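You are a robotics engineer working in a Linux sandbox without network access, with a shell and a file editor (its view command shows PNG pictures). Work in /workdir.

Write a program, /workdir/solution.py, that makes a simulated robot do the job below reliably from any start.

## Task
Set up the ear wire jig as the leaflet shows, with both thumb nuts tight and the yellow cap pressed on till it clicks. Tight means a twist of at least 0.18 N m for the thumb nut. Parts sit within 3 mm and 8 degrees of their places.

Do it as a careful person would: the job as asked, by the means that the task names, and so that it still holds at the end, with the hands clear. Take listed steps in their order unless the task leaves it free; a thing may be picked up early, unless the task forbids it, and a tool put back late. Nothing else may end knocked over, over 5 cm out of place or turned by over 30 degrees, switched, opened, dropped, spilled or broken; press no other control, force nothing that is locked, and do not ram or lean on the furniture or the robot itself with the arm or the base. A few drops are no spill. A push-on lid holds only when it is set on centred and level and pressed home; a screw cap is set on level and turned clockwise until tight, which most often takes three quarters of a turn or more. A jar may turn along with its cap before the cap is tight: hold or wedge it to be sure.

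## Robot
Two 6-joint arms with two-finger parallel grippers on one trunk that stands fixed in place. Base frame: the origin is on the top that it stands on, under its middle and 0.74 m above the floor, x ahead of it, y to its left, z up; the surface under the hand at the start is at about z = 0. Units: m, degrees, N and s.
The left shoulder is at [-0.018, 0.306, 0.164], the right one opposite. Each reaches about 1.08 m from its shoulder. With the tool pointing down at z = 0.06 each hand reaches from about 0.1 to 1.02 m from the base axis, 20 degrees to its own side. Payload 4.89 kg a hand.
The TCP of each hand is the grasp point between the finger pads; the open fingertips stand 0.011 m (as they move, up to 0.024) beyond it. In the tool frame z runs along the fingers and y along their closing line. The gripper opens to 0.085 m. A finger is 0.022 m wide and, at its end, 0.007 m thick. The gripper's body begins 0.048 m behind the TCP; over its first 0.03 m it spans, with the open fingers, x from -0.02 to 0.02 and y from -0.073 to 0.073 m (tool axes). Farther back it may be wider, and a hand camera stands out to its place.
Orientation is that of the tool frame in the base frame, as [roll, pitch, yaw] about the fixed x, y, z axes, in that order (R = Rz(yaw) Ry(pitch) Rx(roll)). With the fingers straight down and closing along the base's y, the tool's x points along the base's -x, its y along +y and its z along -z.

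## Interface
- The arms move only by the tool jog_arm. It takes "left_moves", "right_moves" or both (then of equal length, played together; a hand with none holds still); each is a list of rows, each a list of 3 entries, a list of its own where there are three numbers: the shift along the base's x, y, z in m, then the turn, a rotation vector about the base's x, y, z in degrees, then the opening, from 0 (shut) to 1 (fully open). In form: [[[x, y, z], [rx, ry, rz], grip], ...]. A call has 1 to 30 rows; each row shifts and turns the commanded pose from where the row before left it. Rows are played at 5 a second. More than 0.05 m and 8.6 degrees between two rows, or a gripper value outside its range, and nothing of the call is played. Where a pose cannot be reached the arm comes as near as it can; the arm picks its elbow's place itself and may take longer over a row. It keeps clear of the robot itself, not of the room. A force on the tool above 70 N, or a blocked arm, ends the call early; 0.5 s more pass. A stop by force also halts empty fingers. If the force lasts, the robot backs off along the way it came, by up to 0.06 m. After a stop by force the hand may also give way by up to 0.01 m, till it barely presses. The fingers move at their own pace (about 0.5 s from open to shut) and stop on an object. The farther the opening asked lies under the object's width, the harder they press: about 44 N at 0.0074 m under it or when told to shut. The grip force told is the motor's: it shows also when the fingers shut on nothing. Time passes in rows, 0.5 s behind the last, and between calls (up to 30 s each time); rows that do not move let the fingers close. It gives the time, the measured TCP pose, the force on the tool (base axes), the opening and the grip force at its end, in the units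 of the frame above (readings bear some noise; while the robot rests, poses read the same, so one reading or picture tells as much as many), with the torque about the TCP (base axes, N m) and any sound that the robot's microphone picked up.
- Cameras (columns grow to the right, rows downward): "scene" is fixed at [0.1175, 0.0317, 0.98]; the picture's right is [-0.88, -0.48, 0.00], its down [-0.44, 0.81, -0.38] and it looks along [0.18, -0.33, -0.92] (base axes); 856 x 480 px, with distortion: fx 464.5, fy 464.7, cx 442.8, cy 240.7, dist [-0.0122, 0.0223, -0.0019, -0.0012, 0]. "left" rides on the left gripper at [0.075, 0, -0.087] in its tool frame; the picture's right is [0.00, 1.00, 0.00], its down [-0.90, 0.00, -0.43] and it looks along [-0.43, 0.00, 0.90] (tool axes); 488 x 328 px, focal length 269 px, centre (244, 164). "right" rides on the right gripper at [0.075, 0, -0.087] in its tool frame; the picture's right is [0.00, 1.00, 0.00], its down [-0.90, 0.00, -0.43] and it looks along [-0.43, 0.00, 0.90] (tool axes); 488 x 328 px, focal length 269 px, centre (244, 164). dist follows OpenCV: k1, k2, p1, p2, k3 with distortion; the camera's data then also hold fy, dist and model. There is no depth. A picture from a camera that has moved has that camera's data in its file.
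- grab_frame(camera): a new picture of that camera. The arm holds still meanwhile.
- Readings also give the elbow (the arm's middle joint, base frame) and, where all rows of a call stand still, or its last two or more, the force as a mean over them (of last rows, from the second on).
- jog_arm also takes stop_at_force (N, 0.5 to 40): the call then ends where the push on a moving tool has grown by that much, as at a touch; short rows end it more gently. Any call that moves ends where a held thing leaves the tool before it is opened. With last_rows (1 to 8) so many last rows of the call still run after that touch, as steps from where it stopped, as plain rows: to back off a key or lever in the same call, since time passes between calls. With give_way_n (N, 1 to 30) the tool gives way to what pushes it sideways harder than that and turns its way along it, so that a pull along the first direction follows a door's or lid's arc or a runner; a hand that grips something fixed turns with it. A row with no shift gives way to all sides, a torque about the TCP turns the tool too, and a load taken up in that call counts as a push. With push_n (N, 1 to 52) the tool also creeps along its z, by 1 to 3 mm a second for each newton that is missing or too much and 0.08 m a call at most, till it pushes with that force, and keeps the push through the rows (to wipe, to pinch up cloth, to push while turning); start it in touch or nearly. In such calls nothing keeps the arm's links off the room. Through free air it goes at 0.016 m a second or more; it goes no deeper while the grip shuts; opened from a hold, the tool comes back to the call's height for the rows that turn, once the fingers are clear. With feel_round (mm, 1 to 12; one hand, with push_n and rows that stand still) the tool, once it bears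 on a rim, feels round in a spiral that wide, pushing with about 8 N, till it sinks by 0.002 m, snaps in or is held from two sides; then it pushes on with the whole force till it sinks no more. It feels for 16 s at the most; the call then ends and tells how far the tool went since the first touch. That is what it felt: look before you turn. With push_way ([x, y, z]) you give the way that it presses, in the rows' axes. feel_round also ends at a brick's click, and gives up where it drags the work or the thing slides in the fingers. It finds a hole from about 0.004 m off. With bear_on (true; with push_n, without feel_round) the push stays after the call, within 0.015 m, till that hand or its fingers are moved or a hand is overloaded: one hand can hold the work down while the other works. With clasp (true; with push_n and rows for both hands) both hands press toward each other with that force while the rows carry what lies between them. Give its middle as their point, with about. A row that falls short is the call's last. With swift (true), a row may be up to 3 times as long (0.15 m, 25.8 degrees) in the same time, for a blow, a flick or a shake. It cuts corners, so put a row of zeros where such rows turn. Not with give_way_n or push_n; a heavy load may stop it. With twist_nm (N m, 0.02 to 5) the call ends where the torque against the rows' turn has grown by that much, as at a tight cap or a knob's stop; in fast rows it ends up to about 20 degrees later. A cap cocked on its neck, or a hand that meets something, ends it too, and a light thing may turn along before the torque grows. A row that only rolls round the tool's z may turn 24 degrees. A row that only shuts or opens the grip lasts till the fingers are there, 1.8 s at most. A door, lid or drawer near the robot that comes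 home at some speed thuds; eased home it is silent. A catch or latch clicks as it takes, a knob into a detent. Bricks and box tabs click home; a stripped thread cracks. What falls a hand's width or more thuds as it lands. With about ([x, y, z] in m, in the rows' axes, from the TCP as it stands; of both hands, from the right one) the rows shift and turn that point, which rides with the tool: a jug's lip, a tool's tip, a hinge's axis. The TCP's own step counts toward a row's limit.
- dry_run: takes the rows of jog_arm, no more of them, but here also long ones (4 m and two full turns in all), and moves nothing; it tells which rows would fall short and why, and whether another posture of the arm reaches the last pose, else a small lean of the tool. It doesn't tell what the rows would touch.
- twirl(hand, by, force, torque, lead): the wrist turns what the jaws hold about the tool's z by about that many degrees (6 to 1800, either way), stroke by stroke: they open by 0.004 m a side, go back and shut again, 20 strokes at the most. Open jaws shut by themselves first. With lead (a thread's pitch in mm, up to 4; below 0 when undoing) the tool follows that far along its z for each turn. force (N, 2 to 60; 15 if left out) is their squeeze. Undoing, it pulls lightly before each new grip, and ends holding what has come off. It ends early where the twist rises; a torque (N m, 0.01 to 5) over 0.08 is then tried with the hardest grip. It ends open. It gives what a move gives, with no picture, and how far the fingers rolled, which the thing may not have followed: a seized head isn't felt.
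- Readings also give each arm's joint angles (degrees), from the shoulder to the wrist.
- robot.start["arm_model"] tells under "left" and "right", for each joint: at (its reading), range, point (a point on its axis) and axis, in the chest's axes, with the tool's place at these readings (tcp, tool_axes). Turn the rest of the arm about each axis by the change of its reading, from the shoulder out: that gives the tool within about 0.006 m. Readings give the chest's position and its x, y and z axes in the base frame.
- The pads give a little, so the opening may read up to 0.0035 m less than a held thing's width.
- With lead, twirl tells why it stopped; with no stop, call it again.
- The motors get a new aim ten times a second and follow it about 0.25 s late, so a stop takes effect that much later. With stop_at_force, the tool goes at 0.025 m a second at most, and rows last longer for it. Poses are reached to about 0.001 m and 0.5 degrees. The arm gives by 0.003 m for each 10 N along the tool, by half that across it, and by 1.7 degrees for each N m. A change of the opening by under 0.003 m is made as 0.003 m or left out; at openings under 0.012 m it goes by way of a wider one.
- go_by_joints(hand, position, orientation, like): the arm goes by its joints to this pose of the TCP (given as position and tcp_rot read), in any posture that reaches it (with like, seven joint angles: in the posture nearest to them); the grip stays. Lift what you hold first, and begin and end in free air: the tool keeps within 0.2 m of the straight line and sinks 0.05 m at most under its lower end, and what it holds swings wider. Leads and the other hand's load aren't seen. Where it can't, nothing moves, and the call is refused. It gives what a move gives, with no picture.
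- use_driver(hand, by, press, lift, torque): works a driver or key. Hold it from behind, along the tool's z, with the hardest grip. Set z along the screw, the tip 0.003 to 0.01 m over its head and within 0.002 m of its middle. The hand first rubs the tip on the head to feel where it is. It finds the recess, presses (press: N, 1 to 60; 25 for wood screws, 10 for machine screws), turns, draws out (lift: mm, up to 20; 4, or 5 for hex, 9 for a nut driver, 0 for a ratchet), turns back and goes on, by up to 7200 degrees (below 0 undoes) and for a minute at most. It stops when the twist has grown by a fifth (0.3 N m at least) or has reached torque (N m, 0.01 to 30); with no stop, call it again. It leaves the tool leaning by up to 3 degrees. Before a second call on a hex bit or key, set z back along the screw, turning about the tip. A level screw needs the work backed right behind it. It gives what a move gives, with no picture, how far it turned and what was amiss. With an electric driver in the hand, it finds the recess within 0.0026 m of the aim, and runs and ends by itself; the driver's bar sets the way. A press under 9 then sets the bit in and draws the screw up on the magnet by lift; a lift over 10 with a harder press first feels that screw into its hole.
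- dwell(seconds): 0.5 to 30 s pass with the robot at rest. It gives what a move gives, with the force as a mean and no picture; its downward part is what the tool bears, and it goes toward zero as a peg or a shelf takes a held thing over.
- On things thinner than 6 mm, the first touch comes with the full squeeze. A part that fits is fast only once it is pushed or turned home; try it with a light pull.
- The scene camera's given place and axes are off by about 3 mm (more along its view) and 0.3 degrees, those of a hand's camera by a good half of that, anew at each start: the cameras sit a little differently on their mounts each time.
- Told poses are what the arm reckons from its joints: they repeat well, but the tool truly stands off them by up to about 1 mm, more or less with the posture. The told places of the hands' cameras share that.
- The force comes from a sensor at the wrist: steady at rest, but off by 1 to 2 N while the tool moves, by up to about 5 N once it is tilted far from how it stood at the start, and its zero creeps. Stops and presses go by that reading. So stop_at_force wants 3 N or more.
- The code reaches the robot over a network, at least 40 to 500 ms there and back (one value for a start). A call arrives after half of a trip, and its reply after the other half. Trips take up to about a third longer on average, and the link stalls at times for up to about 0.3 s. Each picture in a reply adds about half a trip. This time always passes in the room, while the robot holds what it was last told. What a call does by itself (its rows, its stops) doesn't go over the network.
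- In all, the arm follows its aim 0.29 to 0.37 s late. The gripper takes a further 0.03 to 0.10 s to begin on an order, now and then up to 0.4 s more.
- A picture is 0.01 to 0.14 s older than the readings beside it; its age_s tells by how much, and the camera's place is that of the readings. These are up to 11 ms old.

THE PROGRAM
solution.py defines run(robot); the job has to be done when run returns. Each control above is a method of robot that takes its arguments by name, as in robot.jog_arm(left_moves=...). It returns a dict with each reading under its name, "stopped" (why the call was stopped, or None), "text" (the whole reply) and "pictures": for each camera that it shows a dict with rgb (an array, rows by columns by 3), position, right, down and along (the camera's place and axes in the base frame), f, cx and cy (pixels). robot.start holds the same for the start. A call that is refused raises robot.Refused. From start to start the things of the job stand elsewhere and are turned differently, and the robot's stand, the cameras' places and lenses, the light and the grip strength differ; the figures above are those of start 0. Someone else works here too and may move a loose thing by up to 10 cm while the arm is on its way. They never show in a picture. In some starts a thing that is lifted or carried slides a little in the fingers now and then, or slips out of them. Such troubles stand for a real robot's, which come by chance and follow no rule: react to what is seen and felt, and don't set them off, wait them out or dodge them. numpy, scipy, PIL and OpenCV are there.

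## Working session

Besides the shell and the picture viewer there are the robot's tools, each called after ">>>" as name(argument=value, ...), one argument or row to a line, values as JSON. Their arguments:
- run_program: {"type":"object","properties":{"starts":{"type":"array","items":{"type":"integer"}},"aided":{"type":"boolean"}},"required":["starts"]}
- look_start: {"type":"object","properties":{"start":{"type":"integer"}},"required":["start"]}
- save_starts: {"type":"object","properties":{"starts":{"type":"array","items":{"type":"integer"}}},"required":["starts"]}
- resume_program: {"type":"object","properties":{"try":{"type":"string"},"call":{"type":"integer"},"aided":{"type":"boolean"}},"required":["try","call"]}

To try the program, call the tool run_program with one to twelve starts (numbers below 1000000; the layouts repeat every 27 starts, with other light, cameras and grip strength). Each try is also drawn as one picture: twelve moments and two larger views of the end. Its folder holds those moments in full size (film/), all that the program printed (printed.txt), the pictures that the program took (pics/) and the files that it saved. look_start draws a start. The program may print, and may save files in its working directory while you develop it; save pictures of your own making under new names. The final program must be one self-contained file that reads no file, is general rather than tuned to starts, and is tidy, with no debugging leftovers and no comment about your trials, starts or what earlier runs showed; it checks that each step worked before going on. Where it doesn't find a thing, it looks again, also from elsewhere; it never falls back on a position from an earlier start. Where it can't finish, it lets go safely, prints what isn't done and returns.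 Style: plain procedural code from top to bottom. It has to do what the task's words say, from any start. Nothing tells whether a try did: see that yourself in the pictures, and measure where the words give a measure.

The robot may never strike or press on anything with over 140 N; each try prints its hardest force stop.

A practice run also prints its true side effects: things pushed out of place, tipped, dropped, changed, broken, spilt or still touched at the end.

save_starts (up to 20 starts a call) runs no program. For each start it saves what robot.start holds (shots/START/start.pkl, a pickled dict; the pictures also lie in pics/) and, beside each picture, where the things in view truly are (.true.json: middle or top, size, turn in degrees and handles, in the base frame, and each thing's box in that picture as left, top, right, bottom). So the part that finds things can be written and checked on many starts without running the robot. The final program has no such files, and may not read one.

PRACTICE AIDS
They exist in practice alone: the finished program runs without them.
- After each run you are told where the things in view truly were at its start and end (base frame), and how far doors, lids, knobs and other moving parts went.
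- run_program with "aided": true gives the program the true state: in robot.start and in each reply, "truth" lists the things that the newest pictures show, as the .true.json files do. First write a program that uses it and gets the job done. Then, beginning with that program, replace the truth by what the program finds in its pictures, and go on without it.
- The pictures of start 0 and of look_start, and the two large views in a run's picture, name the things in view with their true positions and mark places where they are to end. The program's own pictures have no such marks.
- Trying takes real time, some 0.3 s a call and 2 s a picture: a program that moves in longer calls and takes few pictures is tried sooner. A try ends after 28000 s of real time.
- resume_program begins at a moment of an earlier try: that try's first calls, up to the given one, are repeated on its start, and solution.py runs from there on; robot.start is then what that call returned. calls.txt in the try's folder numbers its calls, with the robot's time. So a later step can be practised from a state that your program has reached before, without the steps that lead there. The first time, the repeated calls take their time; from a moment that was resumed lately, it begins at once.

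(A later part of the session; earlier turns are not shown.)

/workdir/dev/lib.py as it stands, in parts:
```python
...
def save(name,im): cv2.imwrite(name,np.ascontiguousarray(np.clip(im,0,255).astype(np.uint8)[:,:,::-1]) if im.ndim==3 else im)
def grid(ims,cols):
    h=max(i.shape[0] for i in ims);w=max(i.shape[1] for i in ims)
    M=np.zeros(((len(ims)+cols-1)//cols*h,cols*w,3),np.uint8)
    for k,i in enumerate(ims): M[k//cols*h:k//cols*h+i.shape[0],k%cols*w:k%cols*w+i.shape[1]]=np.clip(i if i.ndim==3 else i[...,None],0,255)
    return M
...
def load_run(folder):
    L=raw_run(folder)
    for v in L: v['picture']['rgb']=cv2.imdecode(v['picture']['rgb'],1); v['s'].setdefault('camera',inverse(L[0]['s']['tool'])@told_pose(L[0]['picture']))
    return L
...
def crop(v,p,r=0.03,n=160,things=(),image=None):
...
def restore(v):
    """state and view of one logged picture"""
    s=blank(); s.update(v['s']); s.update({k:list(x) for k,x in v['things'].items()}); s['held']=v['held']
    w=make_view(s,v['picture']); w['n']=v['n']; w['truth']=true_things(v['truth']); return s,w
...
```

```bash
cd /workdir && cat dev/src/z_*; cat dev/lib.py
```

```text
# ---------------------------------------------------------------- the job

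HOME = 0.002


def recover(s):
    """After trouble: get the hand empty and clear of everything."""
    note(s, s["robot"].dwell(seconds=2))
    s["aim"], held = s["tool"], s["held"]
    dropped = held and s["width"] < held["width"] - 0.005
    if dropped:
        s["held"] = None
    if s["tool"][2, 3] < 0.09:
        with contextlib.suppress(Trouble):
            withdraw(s)
    if dropped:
        take_stock(s, look_round(s, thing_at(held["kind"], pose(*s["tool"][:2, 3]))))
        survey(s)
    elif held:
        for tilt in (np.eye(4), pose(pitch=90), s["tool"] @ held["pose"]):
            with contextlib.suppress(NoWay):
                return put_down(s, resting_places(s, held["kind"], tilt, obstacles(s)))
        raise NoWay(f"there is no way to put the {held['kind']} down")


def relocate(s, thing):
    """Take a part to a handy spot, to rest there in any pose; if it cannot be gripped, push it along."""
    kind, solids = thing["kind"], obstacles(s, [thing])
    for tilts in (rests(kind, [0]), [thing["pose"]]):
        places = np.vstack([resting_places(s, kind, T, solids) for T in tilts])
        if take(s, thing, ways_to_take(s, thing, places, solids)):
            return put_down(s, places)
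    return shove(s, thing)


def clear_away(s, thing):
    """Move a loose part that is in the way; forget it if a close look does not bear it out."""
    examine(s, thing, thing["kind"])
    there = [other for other in s["loose"] if gap_between(thing, other) < -0.0035]
    thing = max(there, key=score_of, default=None)
    if thing and trust(s, thing) > 0.69:
        relocate(s, thing)
    elif thing and thing["score"] < 0.69:
        s["loose"] = without(s["loose"], there)


def neighbours(s, things, within):
    """The other loose things that are close to some things, the nearest first."""
    others = without(s["loose"], things)
    gaps = [min(gap_between(thing, other) for thing in things) for other in others]
    return [others[i] for i in np.argsort(gaps) if gaps[i] < within]


def fetch(s, kind, seat):
    """Find a part and set it into its seat, by way of resting places where it has to be gripped anew."""
    seats, fitted = seat @ alike(kind), thing_at(kind, seat)
    for other in neighbours(s, [fitted], 0.004):
        if other["kind"] != kind:
            clear_away(s, other)
    for attempt in range(6):
        thing = find(s, kind)
        s["tried"].append(middle_of(thing))
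        way = take(s, thing, plan(s, thing, seats))
        if way and way["goals"] is seats:
            insert(s, seats)
            let_go(s)
            return withdraw(s)
        if way:
            put_down(s, way["goals"])
        elif attempt % 2 == 0 and (in_the_way := neighbours(s, [thing, fitted], 0.04)):
            clear_away(s, in_the_way[0])
        else:
            relocate(s, thing)
    raise Trouble(f"no fitting grip on the {kind} was found")


def fasten(s, thing, seat):
    """Tighten, press home or line up a part that is in its seat, if it needs that; returns it as it is then seen."""
    kind = thing["kind"]
    if kind == "thumb nut":
        tighten(s, seat)
    elif kind == "pivot cap":
        press(s, thing, 55)
        if not s["clicked"]:
            raise Trouble("the pivot cap did not click")
    elif kind != "bending lever" and thing["height"] > HOME:
        press(s, thing, 25)
    elif kind == "bending lever" and thing["height"] < HOME < thing["aside"]:
        straighten(s, seat)
    else:
        return thing
    return inspect(s, kind, seat)


def do_step(s, kind, seat, look_first=False):
    """Fit one part and see that it sits.  After trouble the step goes on from how things then stand."""
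    trouble = None
    for _ in range(10):
        try:
            if trouble:
                recover(s)
            thing = look_first and inspect(s, kind, seat)
            look_first = True
            if not thing:
                fetch(s, kind, seat)
                thing = inspect(s, kind, seat)
            thing = thing and fasten(s, thing, seat)
            if thing and thing["height"] < HOME:
                return s["seated"].append(thing_at(kind, seat))
            if thing and kind != "thumb nut":
                s["loose"].append(thing)
                look_first = False
            survey(s)
            raise Trouble(f"the {kind} does not sit in its place")
        except (Trouble, s["robot"].Refused) as why:
            trouble = why
    raise Trouble(trouble)


def get_bearings(s):
    """Find the jig, the leaflet and the loose parts."""
    for tries_left in (2, 1, 0):
        try:
            clear_the_stage(s)
            find_jig(s)
            find_leaflet(s)
            return survey(s, calibrate(s))
        except Trouble:
            if not tries_left:
                raise
            recover(s)


def check_all(s):
    """Look the finished jig over, and see again to any part that does not seem to sit."""
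    views = look_round(s, dict(solids=s["fixtures"][:1]))
    for thing in list(s["seated"]):
        kind, seat, others = thing["kind"], thing["pose"], without(s["seated"], [thing])
        seen = as_seated(dict(s, seated=others), kind, seat, views)
        if seen["score"] < 0.5 or seen["height"] > 0.003 or seen["aside"] > HOME:
            s["seated"] = others
            do_step(s, kind, seat, look_first=True)


def stand_clear(s):
    """Leave the hand empty and high above the bench."""
    for _ in range(3):
        with contextlib.suppress(Trouble, s["robot"].Refused):
            recover(s)
            if travel(s, pose(0.3, -0.25, 0.4) @ DOWN):
                return
    if s["held"]:
        with contextlib.suppress(Trouble):
            feel_down(s, s["aim"], s["aim"][2, 3], 4)
            let_go(s)
            withdraw(s)


def run(robot):
    s = dict(robot=robot, room=[], leaflet=[], fixtures=[], loose=[], strangers=[], hunches=[], seated=[],
             barred=[], tried=[], held=None, clicked=False, opening=FULLY_OPEN, mount=np.eye(4), turns=itertools.count())
    note(s, robot.start)
    s["aim"], s["camera"] = s["tool"], inverse(s["tool"]) @ told_pose(robot.start["pictures"]["right"])
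    try:
        get_bearings(s)
        for kind, seat in STEPS:
            do_step(s, kind, s["jig"] @ seat)
        check_all(s)
        print("The jig is set up.")
    except (Trouble, robot.Refused) as why:
        missing = Counter(kind for kind, _ in STEPS) - Counter(thing["kind"] for thing in s["seated"])
        print(f"Stopped, as {why}.  Not fitted: {', '.join(missing.elements()) or 'none, but not all is checked'}.")
    stand_clear(s)
# loads the solution's sources into the caller's namespace, plus helpers to load saved pictures as views
import glob,pickle,json,os,sys,time
for _f in sorted(glob.glob('/workdir/dev/src/[a-y]*.py')): exec(compile(open(_f).read(),_f,'exec'))
np.set_printoptions(suppress=True,precision=4,linewidth=160)
def picture(path):
    d=json.load(open(path.replace('.png','.json')))
    d={k:(np.array(v) if isinstance(v,list) else v) for k,v in d.items()}
    d['rgb']=cv2.imread(path)[:,:,::-1].copy(); return d
def blank(): return dict(room=[],leaflet=[],fixtures=[],loose=[],strangers=[],hunches=[],tried=[],seated=[],held=None,barred=[],opening=0.085,width=0.085,mount=np.eye(4))
def save(name,im): cv2.imwrite(name,np.ascontiguousarray(np.clip(im,0,255).astype(np.uint8)[:,:,::-1]) if im.ndim==3 else im)
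def grid(ims,cols):
    h=max(i.shape[0] for i in ims);w=max(i.shape[1] for i in ims)
    M=np.zeros(((len(ims)+cols-1)//cols*h,cols*w,3),np.uint8)
    for k,i in enumerate(ims): M[k//cols*h:k//cols*h+i.shape[0],k%cols*w:k%cols*w+i.shape[1]]=np.clip(i if i.ndim==3 else i[...,None],0,255)
    return M
def xyz(T): return np.r_[T[:3,3]*1000,Rotation.from_matrix(T[:3,:3]).as_euler('xyz',degrees=True)].round(1)
OFFY=[0,-.05,-.3,0,-.3,0,0,0,-.1,-.3,-.2,-.2,0,-.15,0,-.1,0,-.2,-.3,-.05,0,-.2,-.35,-.05,0,-.2,0]
def off(s): return np.array([-.05 if s%27 in (15,22) else 0,OFFY[s%27],0])
def raw_run(folder): return sum((pickle.load(open(f,'rb')) for f in sorted(glob.glob(folder+'/views*.pkl'))),[])
def load_run(folder):
    L=raw_run(folder)
    for v in L: v['picture']['rgb']=cv2.imdecode(v['picture']['rgb'],1); v['s'].setdefault('camera',inverse(L[0]['s']['tool'])@told_pose(L[0]['picture']))
    return L
def true_things(tr):
    if isinstance(tr,dict): tr=tr.get('things') or sum([x['things'] if isinstance(x,dict) else x for x in tr.values()],[])
    return tr or []
DATA=sorted(glob.glob('/workdir/runs/01[1-3]_start*'),key=lambda f:int(f.split('start')[1])%27)
def dataset(folder):
    """state, views (calibrated), merged truth"""
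    L=load_run(folder); s=blank(); s.update(L[-1]['s']); set_jig(s,s['jig']); s.setdefault('camera',inverse(L[3]['s']['tool'])@told_pose(L[3]['picture'])); views=[]; T={}
    for v in L:
        w=make_view(dict(s,tool=v['s']['tool'],width=v['s']['width']),v['picture']); w['n']=v['n']; w['truth']=true_things(v['truth']); views.append(w)
        for t in w['truth']:
            if not any(u['name']==t['name'] and length(np.array(u['centre'])-t['centre'])<0.004 for u in T.values()): T[len(T)]=t
    return s,views,list(T.values())
def crop(v,p,r=0.03,n=160,things=(),image=None):
    rr=r/((p-v['eye'][:3,3])@v['eye'][:3,2])*v['f'];y,x=np.mgrid[-rr:rr:n*1j,-rr:rr:n*1j];c=pixels(v,p)
    im=np.clip(sample(v['image'] if image is None else image,c+np.dstack([x,y]),cv2.INTER_CUBIC),0,255)
    if image is None: im=np.clip(im*150/max(60,np.median(im)),0,255)
    im=np.ascontiguousarray(im.astype(np.uint8))
    for t in things:
        P,_=part_edges(t['kind'])(apply(inverse(t['pose']),v['eye'][:3,3]))
        for q in (pixels(v,apply(t['pose'],P))-c+rr)/(2*rr)*(n-1): cv2.circle(im,(int(round(q[0])),int(round(q[1]))),1,(0,255,255),-1)
    return im
def maskim(v):
    im=np.dstack([v['free']*90.]*3).astype(np.float32)
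    for c,col in dict(blue=(0,80,255),red=(255,0,0),gold=(255,200,0),black=(160,0,200),white=(255,255,255)).items(): im[v['colours'][c]>0]=col
    return im
def restore(v):
    """state and view of one logged picture"""
    s=blank(); s.update(v['s']); s.update({k:list(x) for k,x in v['things'].items()}); s['held']=v['held']
    w=make_view(s,v['picture']); w['n']=v['n']; w['truth']=true_things(v['truth']); return s,w
import warnings; warnings.filterwarnings('ignore',message='Gimbal')
```

```bash
cd /workdir && cat dev/src/c_* dev/src/d_*
```

```text
# ---------------------------------------------------------------- the robot's shape

SHOULDER = np.array([0.06, -0.42, 0.164])
UPPER_ARM, FOREARM, SIDESTEP, WRIST, HAND = 0.425, 0.392, 0.134, 0.1, 0.242
JOINTS_LOW = np.radians([-165, -90, 10, -60, 22, -168])
JOINTS_HIGH = np.radians([165, 107, 168, 265, 158, 168])
JOINT_WEIGHTS = np.array([0.45, 0.35, 0.35, 0.2, 0.2, 0.08])
DOWN = pose(pitch=180)
FULLY_OPEN = 0.085
CAMERA_AT = np.array([0.075, 0, -0.087])
PEDESTAL = [drum(60, -420, 78, 0, 30), drum(60, -420, 70, 0, 70), drum(60, -420, 63, 0, 228)]
TRUNK = [drum(0, 0, 45, 0, 70), block(-100, 74, -30, 30, 60, 108), drum(-10, 0, 35, 100, 900),
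         drum(60, 420, 78, 0, 228), block(-150, 125, 215, 480, 100, 650)]
RIMS = (np.array(list(itertools.product(np.linspace(-1, 1, 12), (-1, 0, 1), (-1, 1)))),
        np.array([(np.cos(a), np.sin(a), z) for a in np.radians(range(0, 360, 30)) for z in (-1, 1)]))


def joints_for(T):
    """The right arm's six joint angles for tool poses."""
    x, z = T[..., :3, 0], T[..., :3, 2]
    wrist = T[..., :3, 3] - HAND * z - SHOULDER
    radius = np.maximum(length(wrist[..., :2]), SIDESTEP)
    pan = np.arctan2(wrist[..., 1], wrist[..., 0]) - np.arcsin(SIDESTEP / radius)
    ahead = np.stack([np.cos(pan), np.sin(pan), 0 * pan], -1)
    side = np.cross(UP, ahead)
    link = unit(np.cross(z, side))
    out, high = ((wrist - WRIST * link) * ahead).sum(-1), (wrist - WRIST * link)[..., 2]
    bend = (out ** 2 + high ** 2 - UPPER_ARM ** 2 - FOREARM ** 2) / (2 * UPPER_ARM * FOREARM)
    elbow = np.arccos(np.clip(bend, -1, 1))
    lift = np.arctan2(out, high) - np.arctan2(FOREARM * np.sin(elbow), UPPER_ARM + FOREARM * np.cos(elbow))
    return np.stack([pan, lift, elbow, lift + elbow + np.arctan2(link[..., 2], (link * ahead).sum(-1)),
                     np.radians(angle_between(z, side)),
                     np.arctan2((x * np.cross(link, z)).sum(-1), -(x * link).sum(-1))], -1)


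def arm_at(q):
    """The tool poses and the links, as (one end, other end, radius), at rows of joint angles."""
    pan, lift, elbow, bend, lean, roll = np.moveaxis(q, -1, 0)[..., None]
    ahead = np.concatenate([np.cos(pan), np.sin(pan), 0 * pan], -1)
    side = np.cross(UP, ahead)
    upper, fore, link = (np.sin(a) * ahead + np.cos(a) * UP
                         for a in (lift, lift + elbow, lift + elbow - bend + np.pi / 2))
    z = np.sin(lean) * np.cross(side, link) + np.cos(lean) * side
    x = np.sin(roll) * np.cross(link, z) - np.cos(roll) * link
    knee = SHOULDER + UPPER_ARM * upper
    first = knee + FOREARM * fore
    second = first + SIDESTEP * side
    third = second + WRIST * link
    T = np.tile(np.eye(4), q.shape[:-1] + (1, 1))
    T[..., :3, :] = np.stack([x, np.cross(z, x), z, third + HAND * z], -1)
    return T, [(SHOULDER + 0 * side, SHOULDER + 0.158 * side, 0.06),
               (SHOULDER + 0.138 * side, knee + 0.138 * side, 0.05),
               (knee + 0.02 * side, knee + 0.15 * side, 0.06),
               (knee, first, 0.042),
               (first - 0.018 * side, second, 0.044),
               (second - 0.018 * link, third, 0.043),
               (third - 0.02 * z, third + 0.1 * z, 0.042),
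               (first - 0.08 * fore, first + 0.004 * fore, 0.061),
               (SHOULDER + 0.138 * side, SHOULDER + 0.138 * side + 0.1 * upper, 0.076)]


def fingertip(opening):
    """How far the fingertips stand beyond the TCP."""
    return np.sqrt(0.0575 ** 2 - (opening / 2 - 0.0057) ** 2) - 0.033


@functools.cache
def hand_balls(opening):
    """Balls (x, y, z, radius) in the tool frame that outline the gripper and its camera."""
    pad, tip = opening / 2 / MM, fingertip(opening) / MM
    half = [(x, pad + y, tip - back, 0) for x in (-11, -5.5, 0, 5.5, 11) for y in (0, 7.5)
            for back in (0, 5, 10, 16, 23, 30, 37)] + [(x, pad + 3.7, tip, 0) for x in (-11, 0, 11)]
    for share in np.linspace(0, 1, 7):
        half += [(x * (7 + 6 * share), pad + 12 + 19 * share, tip - 6 - 40 * share, 0) for x in (-1, 0, 1)]
    for share in np.linspace(0, 1, 4):
        half += [(0, pad + 25 + share * (31 - 0.75 * pad), tip - 51 - 43 * share, 10)]
        half += [(x, pad + 7 + share * (6 - pad), (tip - 45) * (1 - share) - 77 * share, 8) for x in (-12, 12)]
    half += [(0, 10, -65, 17), (0, 27, -86, 18), (-41, 6, -97, 17), (-41, 6, -111, 17)]
    half += [(27 * np.cos(a), 27 * np.sin(a), -115, 13) for a in np.radians([18, 54, 90, 126, 162])]
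    middle = [(83, 0, -101, 21), (55, 0, -118, 10)]
    return np.vstack([half, np.array(half) * [1, -1, 1, 1], middle]) * MM


def rim_points(solids):
    """Points round the upper and lower rims of solids."""
    return np.vstack([apply(middle, RIMS[is_round] * half) for middle, half, is_round in solids])


def part_balls(kind, T):
    """A part's outline, as balls without size."""
    return np.pad(rim_points(placed(T, KINDS[kind]["solids"])), ((0, 0), (0, 1)))


def gap_to_solids(points, radii, solids, enough=0.03):
    """For each row of balls, the least gap to the solids; gaps beyond enough are not told apart."""
    gap = np.full(len(points), enough)
    centres = points.mean(1)
    spans = (length(points - centres[:, None]) + radii).max(1)
    lowest = points[..., 2] - radii
    for solid in solids:
        top = solid[0][2, 3] + np.abs(solid[0][2, :3]) @ solid[1]
        if lowest.min() < top + enough and (rows := distance(solid, centres) - spans < enough).any():
            low = np.flatnonzero((lowest[rows] < top + enough).any(0))
            gaps = distance(solid, points[np.ix_(rows, low)]) - radii[low]
            gap[rows] = np.minimum(gap[rows], gaps.min(1, initial=enough))
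    return gap


def carried(T, balls):
    """The middles of balls that ride on the tool, for rows of tool poses."""
    return balls[:, :3] @ T[:, :3, :3].transpose(0, 2, 1) + T[:, None, :3, 3]


def arm_gap(s, q, opening):
    """For rows of joint angles, the room that is left beyond the arm's safety margins."""
    T, links = arm_at(q)
    hand = hand_balls(opening)
    hand = hand[(hand[:, 3] > 0.009) | (hand[:, 2] > hand[:, 2].max() - MM)]
    shares = np.linspace(0, 1, 9)[:, None]
    points = np.concatenate([a[:, None] + shares * (b - a)[:, None] for a, b, _ in links], 1)
    radii = np.repeat([radius for _, _, radius in links], len(shares))
    room = gap_to_solids(points, radii, s["room"] + s["leaflet"] + s["fixtures"] + solids_of(s["seated"]), 0.045) - 0.012
    bench = (points[..., 2] - radii).min(1) - 0.036
    wrist = slice(4 * len(shares), 7 * len(shares))
    points = np.concatenate([points[:, wrist], carried(T, hand)], 1)
    radii = np.r_[radii[wrist], hand[:, 3]]
    own = [gap_to_solids(points, radii, PEDESTAL, 0.055) - 0.022,
           gap_to_solids(points[:, :-len(hand)], radii[:-len(hand)], TRUNK, 0.045) - 0.012]
    for (a, b, _), radius in zip(links, (0.089, 0.084)):
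        offsets, span = points - a[:, None], (b - a)[:, None]
        along = np.clip(np.einsum("...i,...i", offsets, span) / length(span) ** 2, 0, 1)
        own.append((length(offsets - along[..., None] * span) - radii).min(1) - radius)
    # The robot keeps clear of itself in any case, so a want of room there counts for less.
    own = np.min(own, axis=0)
    barred = [length((q - other) * JOINT_WEIGHTS) / 3 - 0.015 for other in s["barred"]]
    return np.min([room, bench, np.maximum(own, own / 4)] + barred, axis=0)


def without(things, but):
    return [thing for thing in things if not any(thing is other for other in but)]


def solids_of(things):
    return [solid for thing in things for solid in thing["solids"]]


def obstacles(s, but=()):
    """All solids that the hand has to keep clear of, leaving out the things in but."""
    things = without(s["loose"] + s["strangers"] + s["seated"], but)
    return PEDESTAL + TRUNK + s["room"] + s["leaflet"] + s["fixtures"] + solids_of(things)


def clearance(s, T, opening, solids, held=None, enough=0.03):
    """For rows of tool poses, the hand's gap to the solids and the arm's spare room."""
    q = joints_for(T)
    balls = hand_balls(opening)
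    if held:
        balls = np.vstack([balls, part_balls(held["kind"], held["pose"])])
    off_axis = length((T[:, :3, 3] - HAND * T[:, :3, 2] - SHOULDER)[:, :2])
    arm = np.minimum(off_axis - 0.165, 0.1 * np.minimum(q - JOINTS_LOW, JOINTS_HIGH - q).min(1))
    hand = np.zeros(len(T))
    if (rows := arm > -0.02).any():
        arm[rows] = np.minimum(arm[rows], arm_gap(s, q[rows], opening))
    if (rows := arm > -0.02).any():
        hand[rows] = gap_to_solids(carried(T[rows], balls), balls[:, 3], solids, enough)
    return hand, arm


# ---------------------------------------------------------------- moving the arm


class Trouble(Exception):
    """Something did not go as meant; the step is then tried anew."""


class NoWay(Trouble):
    """No clear way was found for the arm, which has not moved."""


def note(s, reply):
    s["tool"] = pose(*reply["right_position"], *reply["right_tcp_rot"])
    s["width"], s["force"] = reply["right_opening"], np.array(reply["right_force"])
    s["clicked"] |= "snap" in reply["text"] or "click" in reply["text"]
    return reply


def rows_through(poses, opening):
    return [[(b[:3, 3] - a[:3, 3]).tolist(), turn_between(a, b).tolist(), float(min(opening / FULLY_OPEN, 1))]
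            for a, b in zip(poses, poses[1:])]


def straight(a, b, pace=0.02):
    """The poses after a on the straight way to b, one for each row."""
    shift, turn = b[:3, 3] - a[:3, 3], turn_between(a, b)
    count = int(max(length(shift) / pace, length(turn) / 8)) + 1
    poses = []
    for share in np.arange(1, count + 1) / count:
        poses.append(shifted(a, share * shift))
        poses[-1][:3, :3] = Rotation.from_rotvec(share * turn, degrees=True).as_matrix() @ a[:3, :3]
    return poses


def play(s, poses, **options):
    """Take the tool through the poses, one row each, and keep track of the commanded pose.

    If a link of the arm touches anything, the arm goes back a little, and that posture is barred.
    """
    for first in range(0, len(poses), 30):
        chain = [s["aim"], *poses[first:first + 30]]
        reply = note(s, s["robot"].jog_arm(right_moves=rows_through(chain, s["opening"]), **options))
        s["aim"] = s["tool"] if reply["stopped"] else chain[-1]
        if "leant on" in reply["text"]:
            s["barred"].append(joints_for(s["tool"]))
            got_to = length(np.array(chain)[:, :3, 3] - s["tool"][:3, 3]).argmin()
            back = [s["aim"]] + straight(s["aim"], chain[max(0, got_to - 3)])
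            note(s, s["robot"].jog_arm(right_moves=rows_through(back, s["opening"])))
            raise Trouble("the arm touched something")
        if reply["stopped"]:
            break
    return reply


def move(s, poses, **options):
    """A move through free air, which has to arrive."""
    stopped = play(s, poses, **options)["stopped"]
    miss, turn = s["tool"][:3, 3] - s["aim"][:3, 3], turn_between(s["aim"], s["tool"])
    if stopped or length(miss) > 0.006 or length(turn) > 3:
        if "left the tool" not in (stopped or ""):
            s["barred"].append(joints_for(s["aim"]))
        s["aim"] = s["tool"]
        raise Trouble(stopped or "the arm fell short")
    # The commanded pose is not told, so its estimate is drawn toward each reading.
    s["aim"] = shifted(s["aim"], miss * (0.3 if length(miss) < 0.0012 else 0.8))
    s["aim"][:3, :3] = Rotation.from_rotvec(0.3 * turn, degrees=True).as_matrix() @ s["aim"][:3, :3]


def set_opening(s, opening):
    s["opening"] = opening
    play(s, [s["aim"]])


def joint_way(a, b, pace=0.02):
    """The tool poses, about pace apart, as the joints go evenly from a to b."""
    return arm_at(np.linspace(a, b, int(length((b - a) * JOINT_WEIGHTS) / pace) + 2))[0]


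def route(s, start, goal, opening, held):
    """Joint angles to go through from start to goal, clear of all that is known; None if none are found."""
    solids = obstacles(s) + [CLUTTER]

    def gaps(poses):
        hand, arm = clearance(s, poses, opening, solids, held)
        return np.minimum(hand, arm + 0.005)

    ends = np.array([start, goal])
    end_joints, end_gaps = joints_for(ends), gaps(ends)
    if end_gaps[1] < 0:
        return None
    outward = unit((ends[:, :3, 3] - SHOULDER) * [1, 1, 0])
    posts = [shifted(ends, up * UP + out * outward) for up in (0, 0.03, 0.08, 0.2) for out in (0, 0.08, -0.08)]
    posts = np.vstack(posts[1:] + [[pose(0.35, -0.42, z) @ DOWN for z in (0.12, 0.35)]])
    nodes = [np.r_[pan, q[1:5], roll] for q in joints_for(posts)
             for pan, roll in np.linspace(*end_joints[:, [0, 5]], 3).tolist() + [q[[0, 5]]]]
    nodes = np.unique(np.round(nodes, 4), axis=0)
    nodes = np.vstack([end_joints, nodes[gaps(arm_at(nodes)[0]) > 0.015]])
    costs = length((nodes[:, None] - nodes) * JOINT_WEIGHTS) + 0.03
    free = set()
    for _ in range(150):
        total, before = dijkstra(costs, indices=1, return_predecessors=True)
        if total[0] > 100:
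            break
        way = [0]
        while way[-1] != 1:
            way.append(before[way[-1]])
        for i, j in set(zip(way, way[1:])) - free:
            poses = joint_way(nodes[i], nodes[j], 0.015)
            away = length(poses[:, None, :3, 3] - ends[:, :3, 3])
            if (gaps(poses) < np.minimum(0.015, (end_gaps - 0.001 + 0.1 * away).min(1))).any():
                costs[i, j] = costs[j, i] = 1000
                break
            free.add((i, j))
        else:
            return nodes[way]
    return None


def paced(corners, pace):
    """Row poses along a route, easing in and out."""
    fine = np.vstack([joint_way(a, b, 0.002) for a, b in zip(corners, corners[1:])])
    turns = Rotation.from_matrix(fine[1:, :3, :3] @ fine[:-1, :3, :3].transpose(0, 2, 1)).magnitude()
    rows = np.r_[0, np.maximum(length(np.diff(fine[:, :3, 3], axis=0)) / pace, np.degrees(turns) / 7).cumsum()]
    steps = np.r_[0.4, np.ones(int(rows[-1]) + 1), 0.4, 0.1]
    marks = np.searchsorted(rows, steps.cumsum()[:-1] / steps.sum() * rows[-1])
    return list(fine[marks]) + [fine[-1]]


def clear_way(s, goal, beyond=()):
    """Row poses that lead to goal, if the robot says that it can follow them and go on beyond; else None."""
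    corners = route(s, s["aim"], goal, max(s["opening"], s["width"]), s["held"])
    if corners is None:
        return None
    poses = paced(corners, 0.025 if s["held"] else 0.04)
    some = [poses[i] for i in np.unique(np.linspace(0, len(poses) - 1, 30 - len(beyond)).round().astype(int))]
    try:
        text = s["robot"].dry_run(right_moves=rows_through([s["aim"], *some, *beyond], s["opening"]))["text"]
    except s["robot"].Refused:
        return None
    return None if "would fall short" in text else poses


def travel(s, goal, beyond=()):
    """Go to goal if there is a clear way; tell whether there was."""
    poses = clear_way(s, goal, beyond)
    if poses:
        move(s, poses)
    return bool(poses)
```

```bash
cd /workdir && cat dev/src/e_* dev/src/f_*
```

```text
# ---------------------------------------------------------------- the hand camera


def pixels(view, points):
    """Where points lie in a view, in array coordinates."""
    local = (points - view["eye"][:3, 3]) @ view["eye"][:3, :3]
    return view["f"] * local[..., :2] / np.maximum(local[..., 2:], 0.01) + view["centre"]


def rays_through(view, at):
    flat = (np.asarray(at, float) - view["centre"]) / view["f"]
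    return flat @ view["eye"][:3, :2].T + view["eye"][:3, 2]


def on_level(view, at, height):
    """The points at a height that are seen at these pixels."""
    rays = rays_through(view, at)
    return view["eye"][:3, 3] + rays * (height - view["eye"][2, 3]) / np.minimum(rays[..., 2:], -1e-6)


def sample(image, at, mode=cv2.INTER_NEAREST):
    """An image's values at rows of pixels; zero outside of it."""
    return cv2.remap(image, np.float32(at), None, mode)


def arm_solids(T):
    """The arm's links as round solids, a little larger than they are."""
    solids = []
    for a, b, radius in arm_at(joints_for(T))[1][:6]:
        middle = pose(*(a + b) / 2)
        middle[:3, :3] = np.linalg.svd([b - a])[2][::-1].T
        solids.append((middle, np.array([radius, radius, length(b - a) / 2 + radius]) + 0.008, True))
    return solids


def told_pose(picture):
    T = pose(*picture["position"])
    T[:3, :3] = Rotation.from_matrix(np.c_[picture["right"], picture["down"], picture["along"]]).as_matrix()
    return T


def make_view(s, picture):
    """A picture with its camera's pose and a mask of where the hand is not in the way."""
    told = told_pose(picture)
    view = dict(told=told, eye=told @ s["mount"], f=picture["f"], tool=told @ inverse(s["camera"]),
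                centre=np.array([picture["cx"], picture["cy"]]) - 0.5,
                image=cv2.GaussianBlur(np.float32(picture["rgb"]), (0, 0), 0.6),
                open=np.ones(picture["rgb"].shape[:2], np.uint8),
                screens=arm_solids(s["tool"]) + PEDESTAL + TRUNK)
    balls = hand_balls(s["width"])
    rim = np.vstack([np.eye(3), -np.eye(3)])
    for side, (near, far) in itertools.product((-1, 1), ((-0.026, 1), (-0.08, -0.005))):
        some = balls[(side * balls[:, 1] >= 0) & (balls[:, 2] > near) & (balls[:, 2] < far)]
        at = pixels(view, apply(s["tool"], (some[:, None, :3] + some[:, None, 3:] * rim).reshape(-1, 3)))
        cv2.fillConvexPoly(view["open"], cv2.convexHull(np.int32(np.round(at))), 0)
    return view


def snap(s):
    return make_view(s, s["robot"].grab_frame(camera="right")["pictures"]["right"])


def look_at(s, point, away, lean=0, side=None, yaw=None, unlike=()):
    """Take a picture of a point from about that far away, and lean degrees off straight above.

    Where it can, the camera stands on the given side of the point (a bearing in degrees), with the
    tool at the given yaw, and sees the point from another direction than the views in unlike did.
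    """
    stands = [(0, 0)] + list(itertools.product((15, 28, 40), range(0, 360, 30)))
    leans, sides, yaws, aways = np.array([(*stand, turn, away * more) for stand in stands
                                          for turn in range(0, 360, 30) for more in (1, 1.3)]).T
    bearing = np.radians(sides)
    tipped = Rotation.from_rotvec(leans[:, None] * np.c_[-np.sin(bearing), np.cos(bearing), 0 * bearing], degrees=True)
    toward = tipped.apply(UP)
    T = np.tile(np.eye(4), (len(leans), 1, 1))
    T[:, :3, :3] = (tipped * Rotation.from_euler("yz", np.c_[0 * yaws + 199, yaws], degrees=True)).as_matrix()
    T[:, :3, 3] = point + aways[:, None] * toward - T[:, :3, :3] @ CAMERA_AT
    cost = length((joints_for(T) - joints_for(s["aim"])) * JOINT_WEIGHTS)
    cost += np.abs(leans - lean) / 25 + 3 * (aways / away - 1)
    for wanted, offered in ((side, sides), (yaw, yaws)):
        if wanted is not None:
            cost += np.abs((offered - wanted + 180) % 360 - 180) / 30
    for view in unlike:
        cost += np.maximum(0, 1 - angle_between(toward, view["eye"][:3, 3] - point) / 35) * 4
    screens = PEDESTAL + TRUNK + s["room"][1:] + s["leaflet"]
    for spot in apply(pose(*point), [(0, 0, 0), (0.02, 0, 0), (-0.02, 0, 0), (0, 0.02, 0), (0, -0.02, 0)]):
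        cost += first_hit(screens, spot, toward) < aways
    for some in np.array_split(np.argsort(cost), 15):
        hand, arm = clearance(s, T[some], max(s["opening"], s["width"]), obstacles(s) + [CLUTTER], s["held"])
        for i in some[(hand > 0.02) & (arm > 0.008)][:8]:
            if first_hit(arm_solids(T[i]), point, toward[i:i + 1])[0] > aways[i] and travel(s, T[i]):
                return snap(s)
    raise NoWay("there is no way to get a look")


def outline(solids, bores, eye, spacing=0.002):
    """Points and tangents along the edges of solids and of their bores that are seen from the eye."""
    points, tangents = [], []

    def line(a, b):
        count = int(length(b - a) / spacing) + 1
        points.append(a + (b - a) * (np.arange(count)[:, None] + 0.5) / count)
        tangents.append(np.tile(unit(b - a), (count, 1)))

    def ring(T, radius, z):
        a = np.linspace(0, 2 * np.pi, max(12, int(2 * np.pi * radius / spacing)), endpoint=False)
        points.append(apply(T, np.c_[radius * np.cos(a), radius * np.sin(a), z + 0 * a]))
        tangents.append(np.c_[-np.sin(a), np.cos(a), 0 * a] @ T[:3, :3].T)

    for T, half, is_round in solids:
        if is_round:
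            x, y, _ = (eye - T[:3, 3]) @ T[:3, :3]
            for sign in (-1, 1):
                ring(T, half[0], sign * half[2])
                if np.hypot(x, y) > half[0]:
                    a = np.arctan2(y, x) + sign * np.arccos(half[0] / np.hypot(x, y))
                    line(*apply(T, [(np.cos(a), np.sin(a), z) * half for z in (-1, 1)]))
        else:
            for axis, u, v in itertools.product(range(3), (-1, 1), (-1, 1)):
                line(*apply(T, np.roll([[-1, u, v], [1, u, v]], axis, 1) * half))
    for x, y, radius, z in bores:
        ring(shifted(np.eye(4), [x * MM, y * MM, 0]), radius * MM, z * MM)
    points, tangents = np.vstack(points), np.vstack(tangents)
    rays = unit(points - eye)
    aside = 0.003 * unit(np.cross(rays, tangents))
    depths = first_hit(solids, eye, np.array([rays, rays + aside, rays - aside]))
    joint = sum(distance(solid, points) < 0.002 for solid in solids) > 1
    seen = (depths[0] > length(points - eye) - 0.0005) & (np.abs((rays * tangents).sum(1)) < 0.96)
    seen &= ~joint | np.isinf(depths[1:]).any(0)
    return points[seen], tangents[seen]


def nearest_edges(view, points, tangents, reach):
    """For outline points: the picture's normals, how far along them an edge lies, and its strength."""
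    at = pixels(view, points)
    normals = unit(pixels(view, points + 1e-4 * tangents) - at) @ [[0, -1], [1, 0]]
    steps = np.arange(-reach - 1, reach + 1.1, 0.5)
    profile = sample(view["image"], at[:, None] + steps[:, None] * normals[:, None], cv2.INTER_CUBIC)
    slope = length(profile[:, 2:] - profile[:, :-2])
    before, here, after = slope[:, :-2], slope[:, 1:-1], slope[:, 2:]
    peaks = here * (here > before) * (here >= after) * np.exp(-0.85 * (steps[2:-2] / reach) ** 2)
    best = np.arange(len(at)), peaks.argmax(1)
    bend = np.minimum(before[best] - 2 * here[best] + after[best], -1e-6)
    return normals, steps[2:-2][best[1]] + 0.25 * (before[best] - after[best]) / bend, peaks[best]


def in_sight(view, points, screens=(), margin=4):
    """Which points are in the picture, with neither the robot nor one of the screens before them."""
    around = margin * np.array([(0, 0), (1, 0), (-1, 0), (0, 1), (0, -1)])
    eye = view["eye"][:3, 3]
    clear = first_hit(view["screens"] + list(screens), eye, unit(points - eye)) > length(points - eye) - 0.001
    return clear & sample(view["open"], pixels(view, points)[:, None] + around).all(1)


def sighting(view, edges, T, reach, screens):
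    """Compare an outline with a view.

    For the points with an edge nearby: how they move across it as the shape and the camera shift
    and turn, how far off it they are, and their normals.  Last, how many points are in sight.
    """
    axes, eye = view["eye"][:3, :3], view["eye"][:3, 3]
    points, tangents = edges(apply(inverse(T), eye))
    points, tangents = apply(T, points), tangents @ T[:3, :3].T
    seen = in_sight(view, points, screens, reach + 1.5)
    normals, misses, strength = nearest_edges(view, points, tangents, reach)
    local = (points - eye) @ axes
    slope = np.c_[normals, -(normals * local[:, :2]).sum(1) / local[:, 2]] * view["f"] / local[:, 2:]
    push = slope @ axes.T
    slopes = np.c_[push, np.cross(points - T[:3, 3], push), -slope, -np.cross(local, slope)]
    used = seen & (strength > 4)
    return slopes[used], misses[used], normals[used], seen.sum()


def solve(slopes, misses, guess, reach):
    """Least squares for unknowns of about unit size, with ever less weight on outliers."""
    for scale in np.geomspace(reach, 0.3 * reach, 4):
        weighted = slopes.T / (1 + ((misses - slopes @ guess) / scale) ** 2)
        guess = np.linalg.solve(weighted @ slopes + np.eye(len(guess)), weighted @ misses)
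    return guess


def fit(views, edges, T, spread, reaches, screens=(), mount_spread=np.zeros(6)):
    """Move a shape, and perhaps the camera on its mount, till its outline lies on the pictures' edges.

    edges(eye) gives the outline in the shape's frame.  The spreads tell how far off each of three
    shifts and three turns may be.  Returns the pose, the mount's change, and the share of the
    outline that has an edge under it.
    """
    spreads = np.r_[spread, mount_spread]
    change, found, mount = np.zeros(12), T, np.eye(4)
    for reach in reaches:
        sightings = [sighting(dict(view, eye=view["eye"] @ mount), edges, found, reach, screens) for view in views]
        if not any(len(misses) for _, misses, _, _ in sightings):
            return found, mount, 0.0
        slopes = np.vstack([each[0] for each in sightings]) * spreads
        misses = np.concatenate([each[1] for each in sightings]) + slopes @ change
        before, change = change, solve(slopes, misses, change, reach)
        step, mount = nudge((change * spreads)[:6]), nudge((change * spreads)[6:])
        found = shifted(T, step[:3, 3])
        found[:3, :3] = step[:3, :3] @ T[:3, :3]
    on_edge = 0
    for slopes, misses, normals, _ in sightings:
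        # Each view may be off by a pixel of its own, as the arm's poses are.
        misses = misses - slopes * spreads @ (change - before)
        shift = solve(normals, misses, np.zeros(2), reaches[-1])
        on_edge += (np.abs(misses - normals @ shift / max(1, length(shift))) < 0.6).sum()
    return found, mount, on_edge / sum(each[3] for each in sightings)


# ---------------------------------------------------------------- finding the jig and its leaflet

LEVEL = np.array([0.01, 0.01, 0, 0, 0, 0.1])


def plate_edges(eye):
    """The rim of the plate's top and the rims of its holes."""
    points, tangents = outline([PLATE], [(x, y, 4.2, 20) for x, y in HOLES.values()], eye, 0.006)
    top = points[:, 2] > PLATE_TOP - 1e-6
    return points[top], tangents[top]


def match_plate(view):
    """The jig's pose that suits a view best, and how well: the plate's rim and holes seen from above."""
    grain, half = 0.002, 70
    x, y = np.mgrid[-0.02:0.8:grain, -1.1:0.3:grain]
    at = pixels(view, np.dstack([x, y, 0 * x + PLATE_TOP]))
    above = np.log(sample(view["image"], at, cv2.INTER_LINEAR) + 10)
    shown = cv2.erode(sample(view["open"], at), np.ones((11, 11)))
    rims = np.minimum(length(np.dstack([cv2.Sobel(above, -1, 1, 0), cv2.Sobel(above, -1, 0, 1)])), 0.6) * shown
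    pits = np.minimum(cv2.morphologyEx(above.mean(2), cv2.MORPH_BLACKHAT, np.ones((7, 7))), 0.6) * shown
    x, y = np.mgrid[-half:half + 1, -half:half + 1] * grain
    best = 0, np.eye(4)
    for yaw in range(-30, 31, 2):
        spots = apply(pose(yaw=-yaw), np.dstack([x, y, 0 * x]))[..., :2]
        beyond = (np.abs(spots) - PLATE[1][:2]).max(2)
        off_hole = np.min([length(spots - np.array(hole) * MM) for hole in HOLES.values()], 0)
        score = 0
        for image, on, off in ((rims, np.abs(beyond) < 0.002, np.abs(beyond + 0.006) < 0.002),
                               (pits, off_hole < 0.004, np.abs(off_hole - 0.008) < 0.002)):
            score = score + cv2.filter2D(image, -1, np.float32(on / on.sum() - off / off.sum()))
        row, column = np.unravel_index(score.argmax(), score.shape)
        if score.max() > best[0]:
            best = score.max(), pose(row * grain - 0.02, column * grain - 1.1, yaw=yaw)
    return fit([view], plate_edges, best[1], LEVEL + [0, 0, 0.003, 0, 0, 0], (3, 2, 1.5))[::2]


def set_jig(s, T):
    s["jig"] = T
    s["room"] = placed(T, [BENCH] + WALLS)
    s["fixtures"] = placed(T, [PLATE, RACK] + POSTS + LUGS)


def clear_the_stage(s):
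    """Lift both hands, and put the left one aside."""
    now = s["robot"].dwell(seconds=0.5)
    left = pose(*now["left_position"], *now["left_tcp_rot"])
    high = pose(0.42, left[1, 3], 0.42) @ DOWN
    way = [left] + straight(left, high, 0.04) + straight(high, pose(0.42, 0.5, 0.42) @ DOWN, 0.045)
    for first in range(0, len(way) - 1, 30):
        if s["robot"].jog_arm(left_moves=rows_through(way[first:first + 31], FULLY_OPEN))["stopped"]:
            raise Trouble("the left arm could not be put aside")
    move(s, straight(s["aim"], shifted(s["aim"], max(0, 0.42 - s["aim"][2, 3]) * UP), 0.03))


def find_jig(s):
    """Look for the plate from high up, from one place after another."""
    for x, y in ((0.33, -0.42), (0.3, -0.25), (0.3, -0.55), (0.3, -0.05)):
        if travel(s, pose(x, y, 0.4, pitch=12) @ DOWN):
            T, support = match_plate(snap(s))
            if support > 0.55:
                return set_jig(s, shifted(T, -T[2, 3] * UP))
    raise Trouble("the jig's plate was not found")


def best_mount(views, jig):
    """The camera's offset on its mount and the jig's pose that suit the views best, of fits from many guesses."""
    fits = []
    for x, y, right, down in sorted(itertools.product((0, -0.004, 0.004), repeat=4), key=np.linalg.norm):
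        guess = pose(right, down)
        T, mount, support = fit([dict(view, eye=view["told"] @ guess) for view in views], plate_edges,
                                shifted(jig, [x, y, 0]), LEVEL + [0, 0, 0.0002, 0, 0, 0], (8, 6, 4, 3, 2, 1.5, 1.5),
                                placed(jig, POSTS), [0.003] * 3 + [0.006] * 3)
        fits.append((support, guess @ mount, T))
        if support > 0.9:
            break
    support, mount, T = max(fits, key=lambda each: each[0])
    if support < 0.6:
        raise Trouble("the plate does not look like the jig's")
    return mount, T


def calibrate(s):
    """Find how the camera sits on its mount, from views of the plate with the hand turned all ways."""
    middle = apply(s["jig"], [0, 0, PLATE_TOP])
    views = [look_at(s, middle, away, lean, yaw=yaw) for away, lean, yaw in
             ((0.24, 15, -150), (0.2, 15, -80), (0.27, 0, -10), (0.2, 15, 50), (0.24, 15, 120))]
    s["mount"], T = best_mount(views, s["jig"])
    set_jig(s, T)
    return [dict(view, eye=view["told"] @ s["mount"]) for view in views]


def leaflet_edges(eye):
    points, tangents = outline([LEAFLET], [], eye, 0.02)
    return points[points[:, 2] > -1e-6], tangents[points[:, 2] > -1e-6]


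def find_leaflet(s):
    """Find where the leaflet leans, by its being whiter than what is round it."""
    view = look_at(s, apply(s["jig"], [0.22, 0, 0.07]), 0.42, 40, side=180, yaw=0)
    white = np.log(cv2.morphologyEx(view["image"][..., 2], cv2.MORPH_CLOSE, np.ones((5, 5))) + 10)
    points, tangents = leaflet_edges(UP)
    inward = np.cross(UP, tangents)
    inward *= np.sign(((LEAFLET[0][:3, 3] - points) * inward).sum(1))[:, None]
    shifts = apply(s["jig"], np.mgrid[0.1:0.3:0.005, -0.18:0.18:0.007, 0:1].reshape(3, -1).T)
    best = -np.inf, None
    for yaw in range(-30, 31, 2):
        T = pose(pitch=-LEAFLET_LEAN, yaw=yaw)
        at = [pixels(view, shifts[:, None] + apply(T, points + side * inward)) for side in (0.009, -0.009)]
        step = np.clip(sample(white, at[0]) - sample(white, at[1]), -0.15, 0.15)
        scores = (step * sample(view["open"], at[0]) * sample(view["open"], at[1])).sum(1)
        if scores.max() > best[0]:
            best = scores.max(), shifted(T, shifts[scores.argmax()])
    T = fit([view], leaflet_edges, best[1], LEVEL / 2, (4, 3, 2))[0]
    s["leaflet"] = placed(T, [LEAFLET_ROOM]) + placed(T @ pose(pitch=LEAFLET_LEAN), [LEAFLET_STAND])
    return view
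```

```bash
cd /workdir && cat dev/debug.py dev/trace.txt dev/show.py dev/stress.py; ls runs | tail -20; ls runs/024_start168 | head; grep -n 'as_seated\|inspect' runs/024_start168/log.txt | grep -i 'small' | cut -c1-260 | head -20
```

```text
# ---- development only
import pickle as _pickle, time as _time, traceback as _tb, sys as _sys
_log = open('log.txt', 'w', buffering=1)
_views = []
_D = dict(n=0, clock=0, truth=None)
def xyz(T): return np.r_[T[:3,3]*1000,Rotation.from_matrix(T[:3,:3]).as_euler('xyz',degrees=True)].round(1).tolist()
def _short(v):
    if isinstance(v,np.ndarray): return xyz(v) if v.shape==(4,4) else (v.round(4).tolist() if v.size<10 else f'arr{v.shape}')
        if 'image' in v: return f"view{v.get('n')}"
        if 'robot' in v: return 's'
        if 'text' in v: return 'reply'
        return {k:_short(x) for k,x in v.items() if k not in('solids','views')}
    if isinstance(v,(list,tuple)): return [_short(x) for x in v] if len(v)<14 else f'list{len(v)}'
    if isinstance(v,(float,np.floating)): return round(float(v),4)
    return v
def log(*a): print(f"[{_D['n']} {_D['clock']:.0f}s cpu{_time.process_time():.0f}]", *a, file=_log)
def _trace(name):
    f = globals().get(name)
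    if not f: return
    def g(*a, **k):
        try: r = f(*a, **k)
        except Exception as e:
            log('!!', name, repr(e)); raise
        log(name, str(_short([x for x in a if not (isinstance(x,dict) and 'robot' in x)]))[:260], str(_short(k) or '')[:100], '->', _short(r)); return r
    globals()[name] = g
class _Robot:
    def __init__(self, robot): self._r = robot; self.start = robot.start; self.Refused = robot.Refused
    def __getattr__(self, name):
        def call(**k):
            _D['n'] += 1
            try: r = getattr(self._r, name)(**k)
            except Exception as e:
                log('REFUSED', name, e); raise
            _D['clock'] = r.get('clock', _D['clock'])
            if name == 'grab_frame': _D['truth'] = r.get('truth')
            elif name == 'dry_run':
                if 'would fall' in r['text']: log('  dry', r['text'][-150:])
            else:
                extra = [l for l in r['text'].split('\n') if not l.startswith(('left_', 'right_', 'chest', 'clock'))]
                o = {a: _short(b) for a, b in k.items() if 'moves' not in a}
                log('  ', name, len(k.get('right_moves', [])), o or '', r['right_position'], r['right_tcp_rot'], 'F', r['right_force'], 'M', r['right_moment'], 'w', r['right_opening'], r['right_grasp_force'], r['stopped'] or '', extra or '')
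            return r
        return call
_make_view = make_view
def make_view(s, picture):
    v = _make_view(s, picture); v['n'] = _D['n']
    _views.append(dict(n=_D['n'], picture=picture, truth=_D['truth'], s={k: (list(x) if isinstance(x,list) else x) for k, x in s.items() if k in ('tool','width','opening','mount','jig','room','leaflet','fixtures','aim','camera')},
        things={k:[{a:b for a,b in t.items() if a!='views'} for t in s[k]] for k in ('loose','seated')}, held=s['held'] and {a:b for a,b in s['held'].items() if a!='views'}))
    return v
for _n in TRACE: _trace(_n)
_run = run
def run(robot):
    try: _run(_Robot(robot))
    except Exception:
        log(_tb.format_exc()); raise
    finally:
        for v in _views: v['picture'] = dict(v['picture'], rgb=cv2.imencode('.png', v['picture']['rgb'])[1])
        for i in range(0, len(_views), 120): _pickle.dump(_views[i:i+120], open('views.pkl' if not i else f'views{i//120}.pkl', 'wb'))
find take put_down insert tighten press as_seated recover survey feel_down do_step check_all shove clear_away straighten
# show.py run from to : condensed log
import sys,re,glob
f=glob.glob('/workdir/runs/'+sys.argv[1].replace('/','_start'))[0];a,b=(int(x) for x in (sys.argv[2:4] or (0,9999)));pat=sys.argv[4] if len(sys.argv)>4 else ''
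for l in open(f+'/log.txt'):
    m=re.match(r'\[(\d+) (\d+)s cpu\d+\] *(.*)',l)
    if not m: print(l.rstrip());continue
    if not a<=int(m[1])<=b or not re.search(pat,l): continue
    t=m[3]
    for x,y in ((r"'head pan[^']*'(, )?",''),(r"'hardest press[^']*'(, )?",''),(r'"right joints allow[^"]*"(, )?',''),(r'stopped in row \d+ .right hand.: (.*?); the comm.*?(?=\[)',r'\1 '),(r"(?<!Trouble.)(, )?[\"']stopped in row.*",''),(r' M \[.*?\]',''),(r' \[\]$',''),(r"\[[\"']stopped in row.*",''),('the force on the tool changed by as much as was asked','TOUCH'),(r"; the commanded pose[^'\"]*",''),(r"'",''),(', ',' '),(r'stop_at_force','saf'),(r'kind: |pose: |np\.\w+',''),(r'(\d)\.0\b',r'\1'),(r'\b0\.',r'.'),('jog_arm','j'),('the right tool went since the first touch','went')): t=re.sub(x,y,t)
    print(m[1],t[:230])
# full job with drops put in on purpose
_insert, _find = insert, find
_rng = []
_seen = Counter()
def _r(s):
    if not _rng: _rng.append(np.random.default_rng(int(abs(s['jig'][0,3])*1e7)))
    return _rng[0]
def insert(s, seats):
    key = tuple(seats[0][:3,3].round(3)); _seen[key] += 1
    if _seen[key] == 1 and _r(s).random() < 0.55:
        poses = seats @ inverse(s['held']['pose'])
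        cost = cramped(s, poses, s['held']['width'] + RELEASE, obstacles(s)) + length((joints_for(poses) - joints_for(s["aim"])) * JOINT_WEIGHTS) / 2
        way = clear_way(s, *way_down(poses[cost.argmin()]))
        if way:
            k = int(_r(s).random() * len(way))
            if k: move(s, way[:k])
            log('INJECT drop', s['held']['kind'], xyz(s['tool']))
            set_opening(s, s['held']['width'] + 0.008); set_opening(s, 0)
            raise Trouble('injected drop')
    return _insert(s, seats)
_n_shoved = []
def find(s, kind):
    thing = _find(s, kind)
    if thing['pose'][2,2] < 0.9 and len(_n_shoved) < 1 and _r(s).random() < 0.5:
        _n_shoved.append(1); log('INJECT shove', kind, xyz(thing['pose']))
        with contextlib.suppress(NoWay): shove(s, thing)
        thing = _find(s, kind)
    return thing
021_start156
021_start159
021_start160
022_start152
023_start162
023_start164
023_start170
023_start172
023_start175
023_start177
023_start181
023_start184
024_start163
024_start165
024_start166
024_start167
024_start168
024_start169
024_start171
024_start173
calls.txt
film
film.png
log.txt
pics
printed.txt
solution.py
views.pkl
views1.pkl
views2.pkl
802:[1528 3999s cpu1335] as_seated ['small former', [338.0, -279.6, 6.0, 0.0, 0.0, 0.1], ['view1525', 'view1528']]  -> {'kind': 'small former', 'pose': [338.1, -279.3, 23.2, -2.3, 0.3, 0.1], 'score': 0.1345, 'height': 0.0172, 'aside': 0.001}
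806:[1535 4012s cpu1335] as_seated ['small former', [338.0, -279.6, 6.0, 0.0, 0.0, 0.1], ['view1525', 'view1528', 'view1531', 'view1535']]  -> {'kind': 'small former', 'pose': [338.1, -279.7, 21.4, 0.4, -1.6, 0.1], 'score': 0.0854, 'height': 0.0155, 'aside': 0
865:[1663 4324s cpu1464] as_seated ['small former', [338.0, -279.6, 6.0, 0.0, 0.0, 0.1], ['view1660', 'view1663']]  -> {'kind': 'small former', 'pose': [337.7, -280.2, 6.6, -0.2, 0.6, 0.1], 'score': 0.751, 'height': 0.0007, 'aside': 0.0005}
1046:[1913 4794s cpu1540] as_seated ['small former', [338.0, -279.6, 6.0, 0.0, 0.0, 0.1], ['view1886', 'view1889']]  -> {'kind': 'small former', 'pose': [337.5, -279.9, 6.8, 0.4, 1.0, 0.1], 'score': 0.7271, 'height': 0.0009, 'aside': 0.0004}
```

```bash
cd /workdir && export OMP_NUM_THREADS=1 && python dev/show.py 024/168 1535 1665 'find|take|insert' | cut -c1-250 | head; cat > /tmp/a.py <<'E'
exec(open('dev/lib.py').read())
L=load_run('runs/024_start168')
ims=[]
for v in L:
    if v['n'] in (1660,1663,1886,1889) or 1615<v['n']<1645:
        s,w=restore(v)
        p=np.array([.338,-.28,.03]) if v['n']>1650 else np.array([t['centre'] for t in w['truth'] if 'small' in t['name']] or [[.338,-.28,.03]])[0]
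        print(v['n'],p)
        ims.append(crop(w,p,0.035,220))
save('/tmp/a.png',grid(ims,5))
E
python /tmp/a.py
```

```text
1637 find [small former]  -> {small former [295.5 -304.9 6.3 0 0 0] score: .7402}
1646 take [{small former [295.5 -304.9 6.3 0 0 0] score: .7402} list50]  -> {cost: 2.8035 take: [299.4 -305.9 49.6 180 -10 165] put: [340.9 -282.5 49.2 180 -10 135.1] width: .022 opening: .032 goals: arr(24 4 4)}
1655 insert [arr(24 4 4)]  -> None
1616 [ 0.296 -0.305  0.037]
1619 [ 0.296 -0.305  0.037]
1622 [ 0.296 -0.305  0.037]
1625 [ 0.296 -0.305  0.037]
1628 [ 0.296 -0.305  0.037]
1631 [ 0.296 -0.305  0.037]
1634 [ 0.296 -0.305  0.037]
1637 [ 0.296 -0.305  0.037]
1641 [ 0.296 -0.305  0.037]
1660 [ 0.338 -0.28   0.03 ]
1663 [ 0.338 -0.28   0.03 ]
1886 [ 0.338 -0.28   0.03 ]
1889 [ 0.338 -0.28   0.03 ]
```

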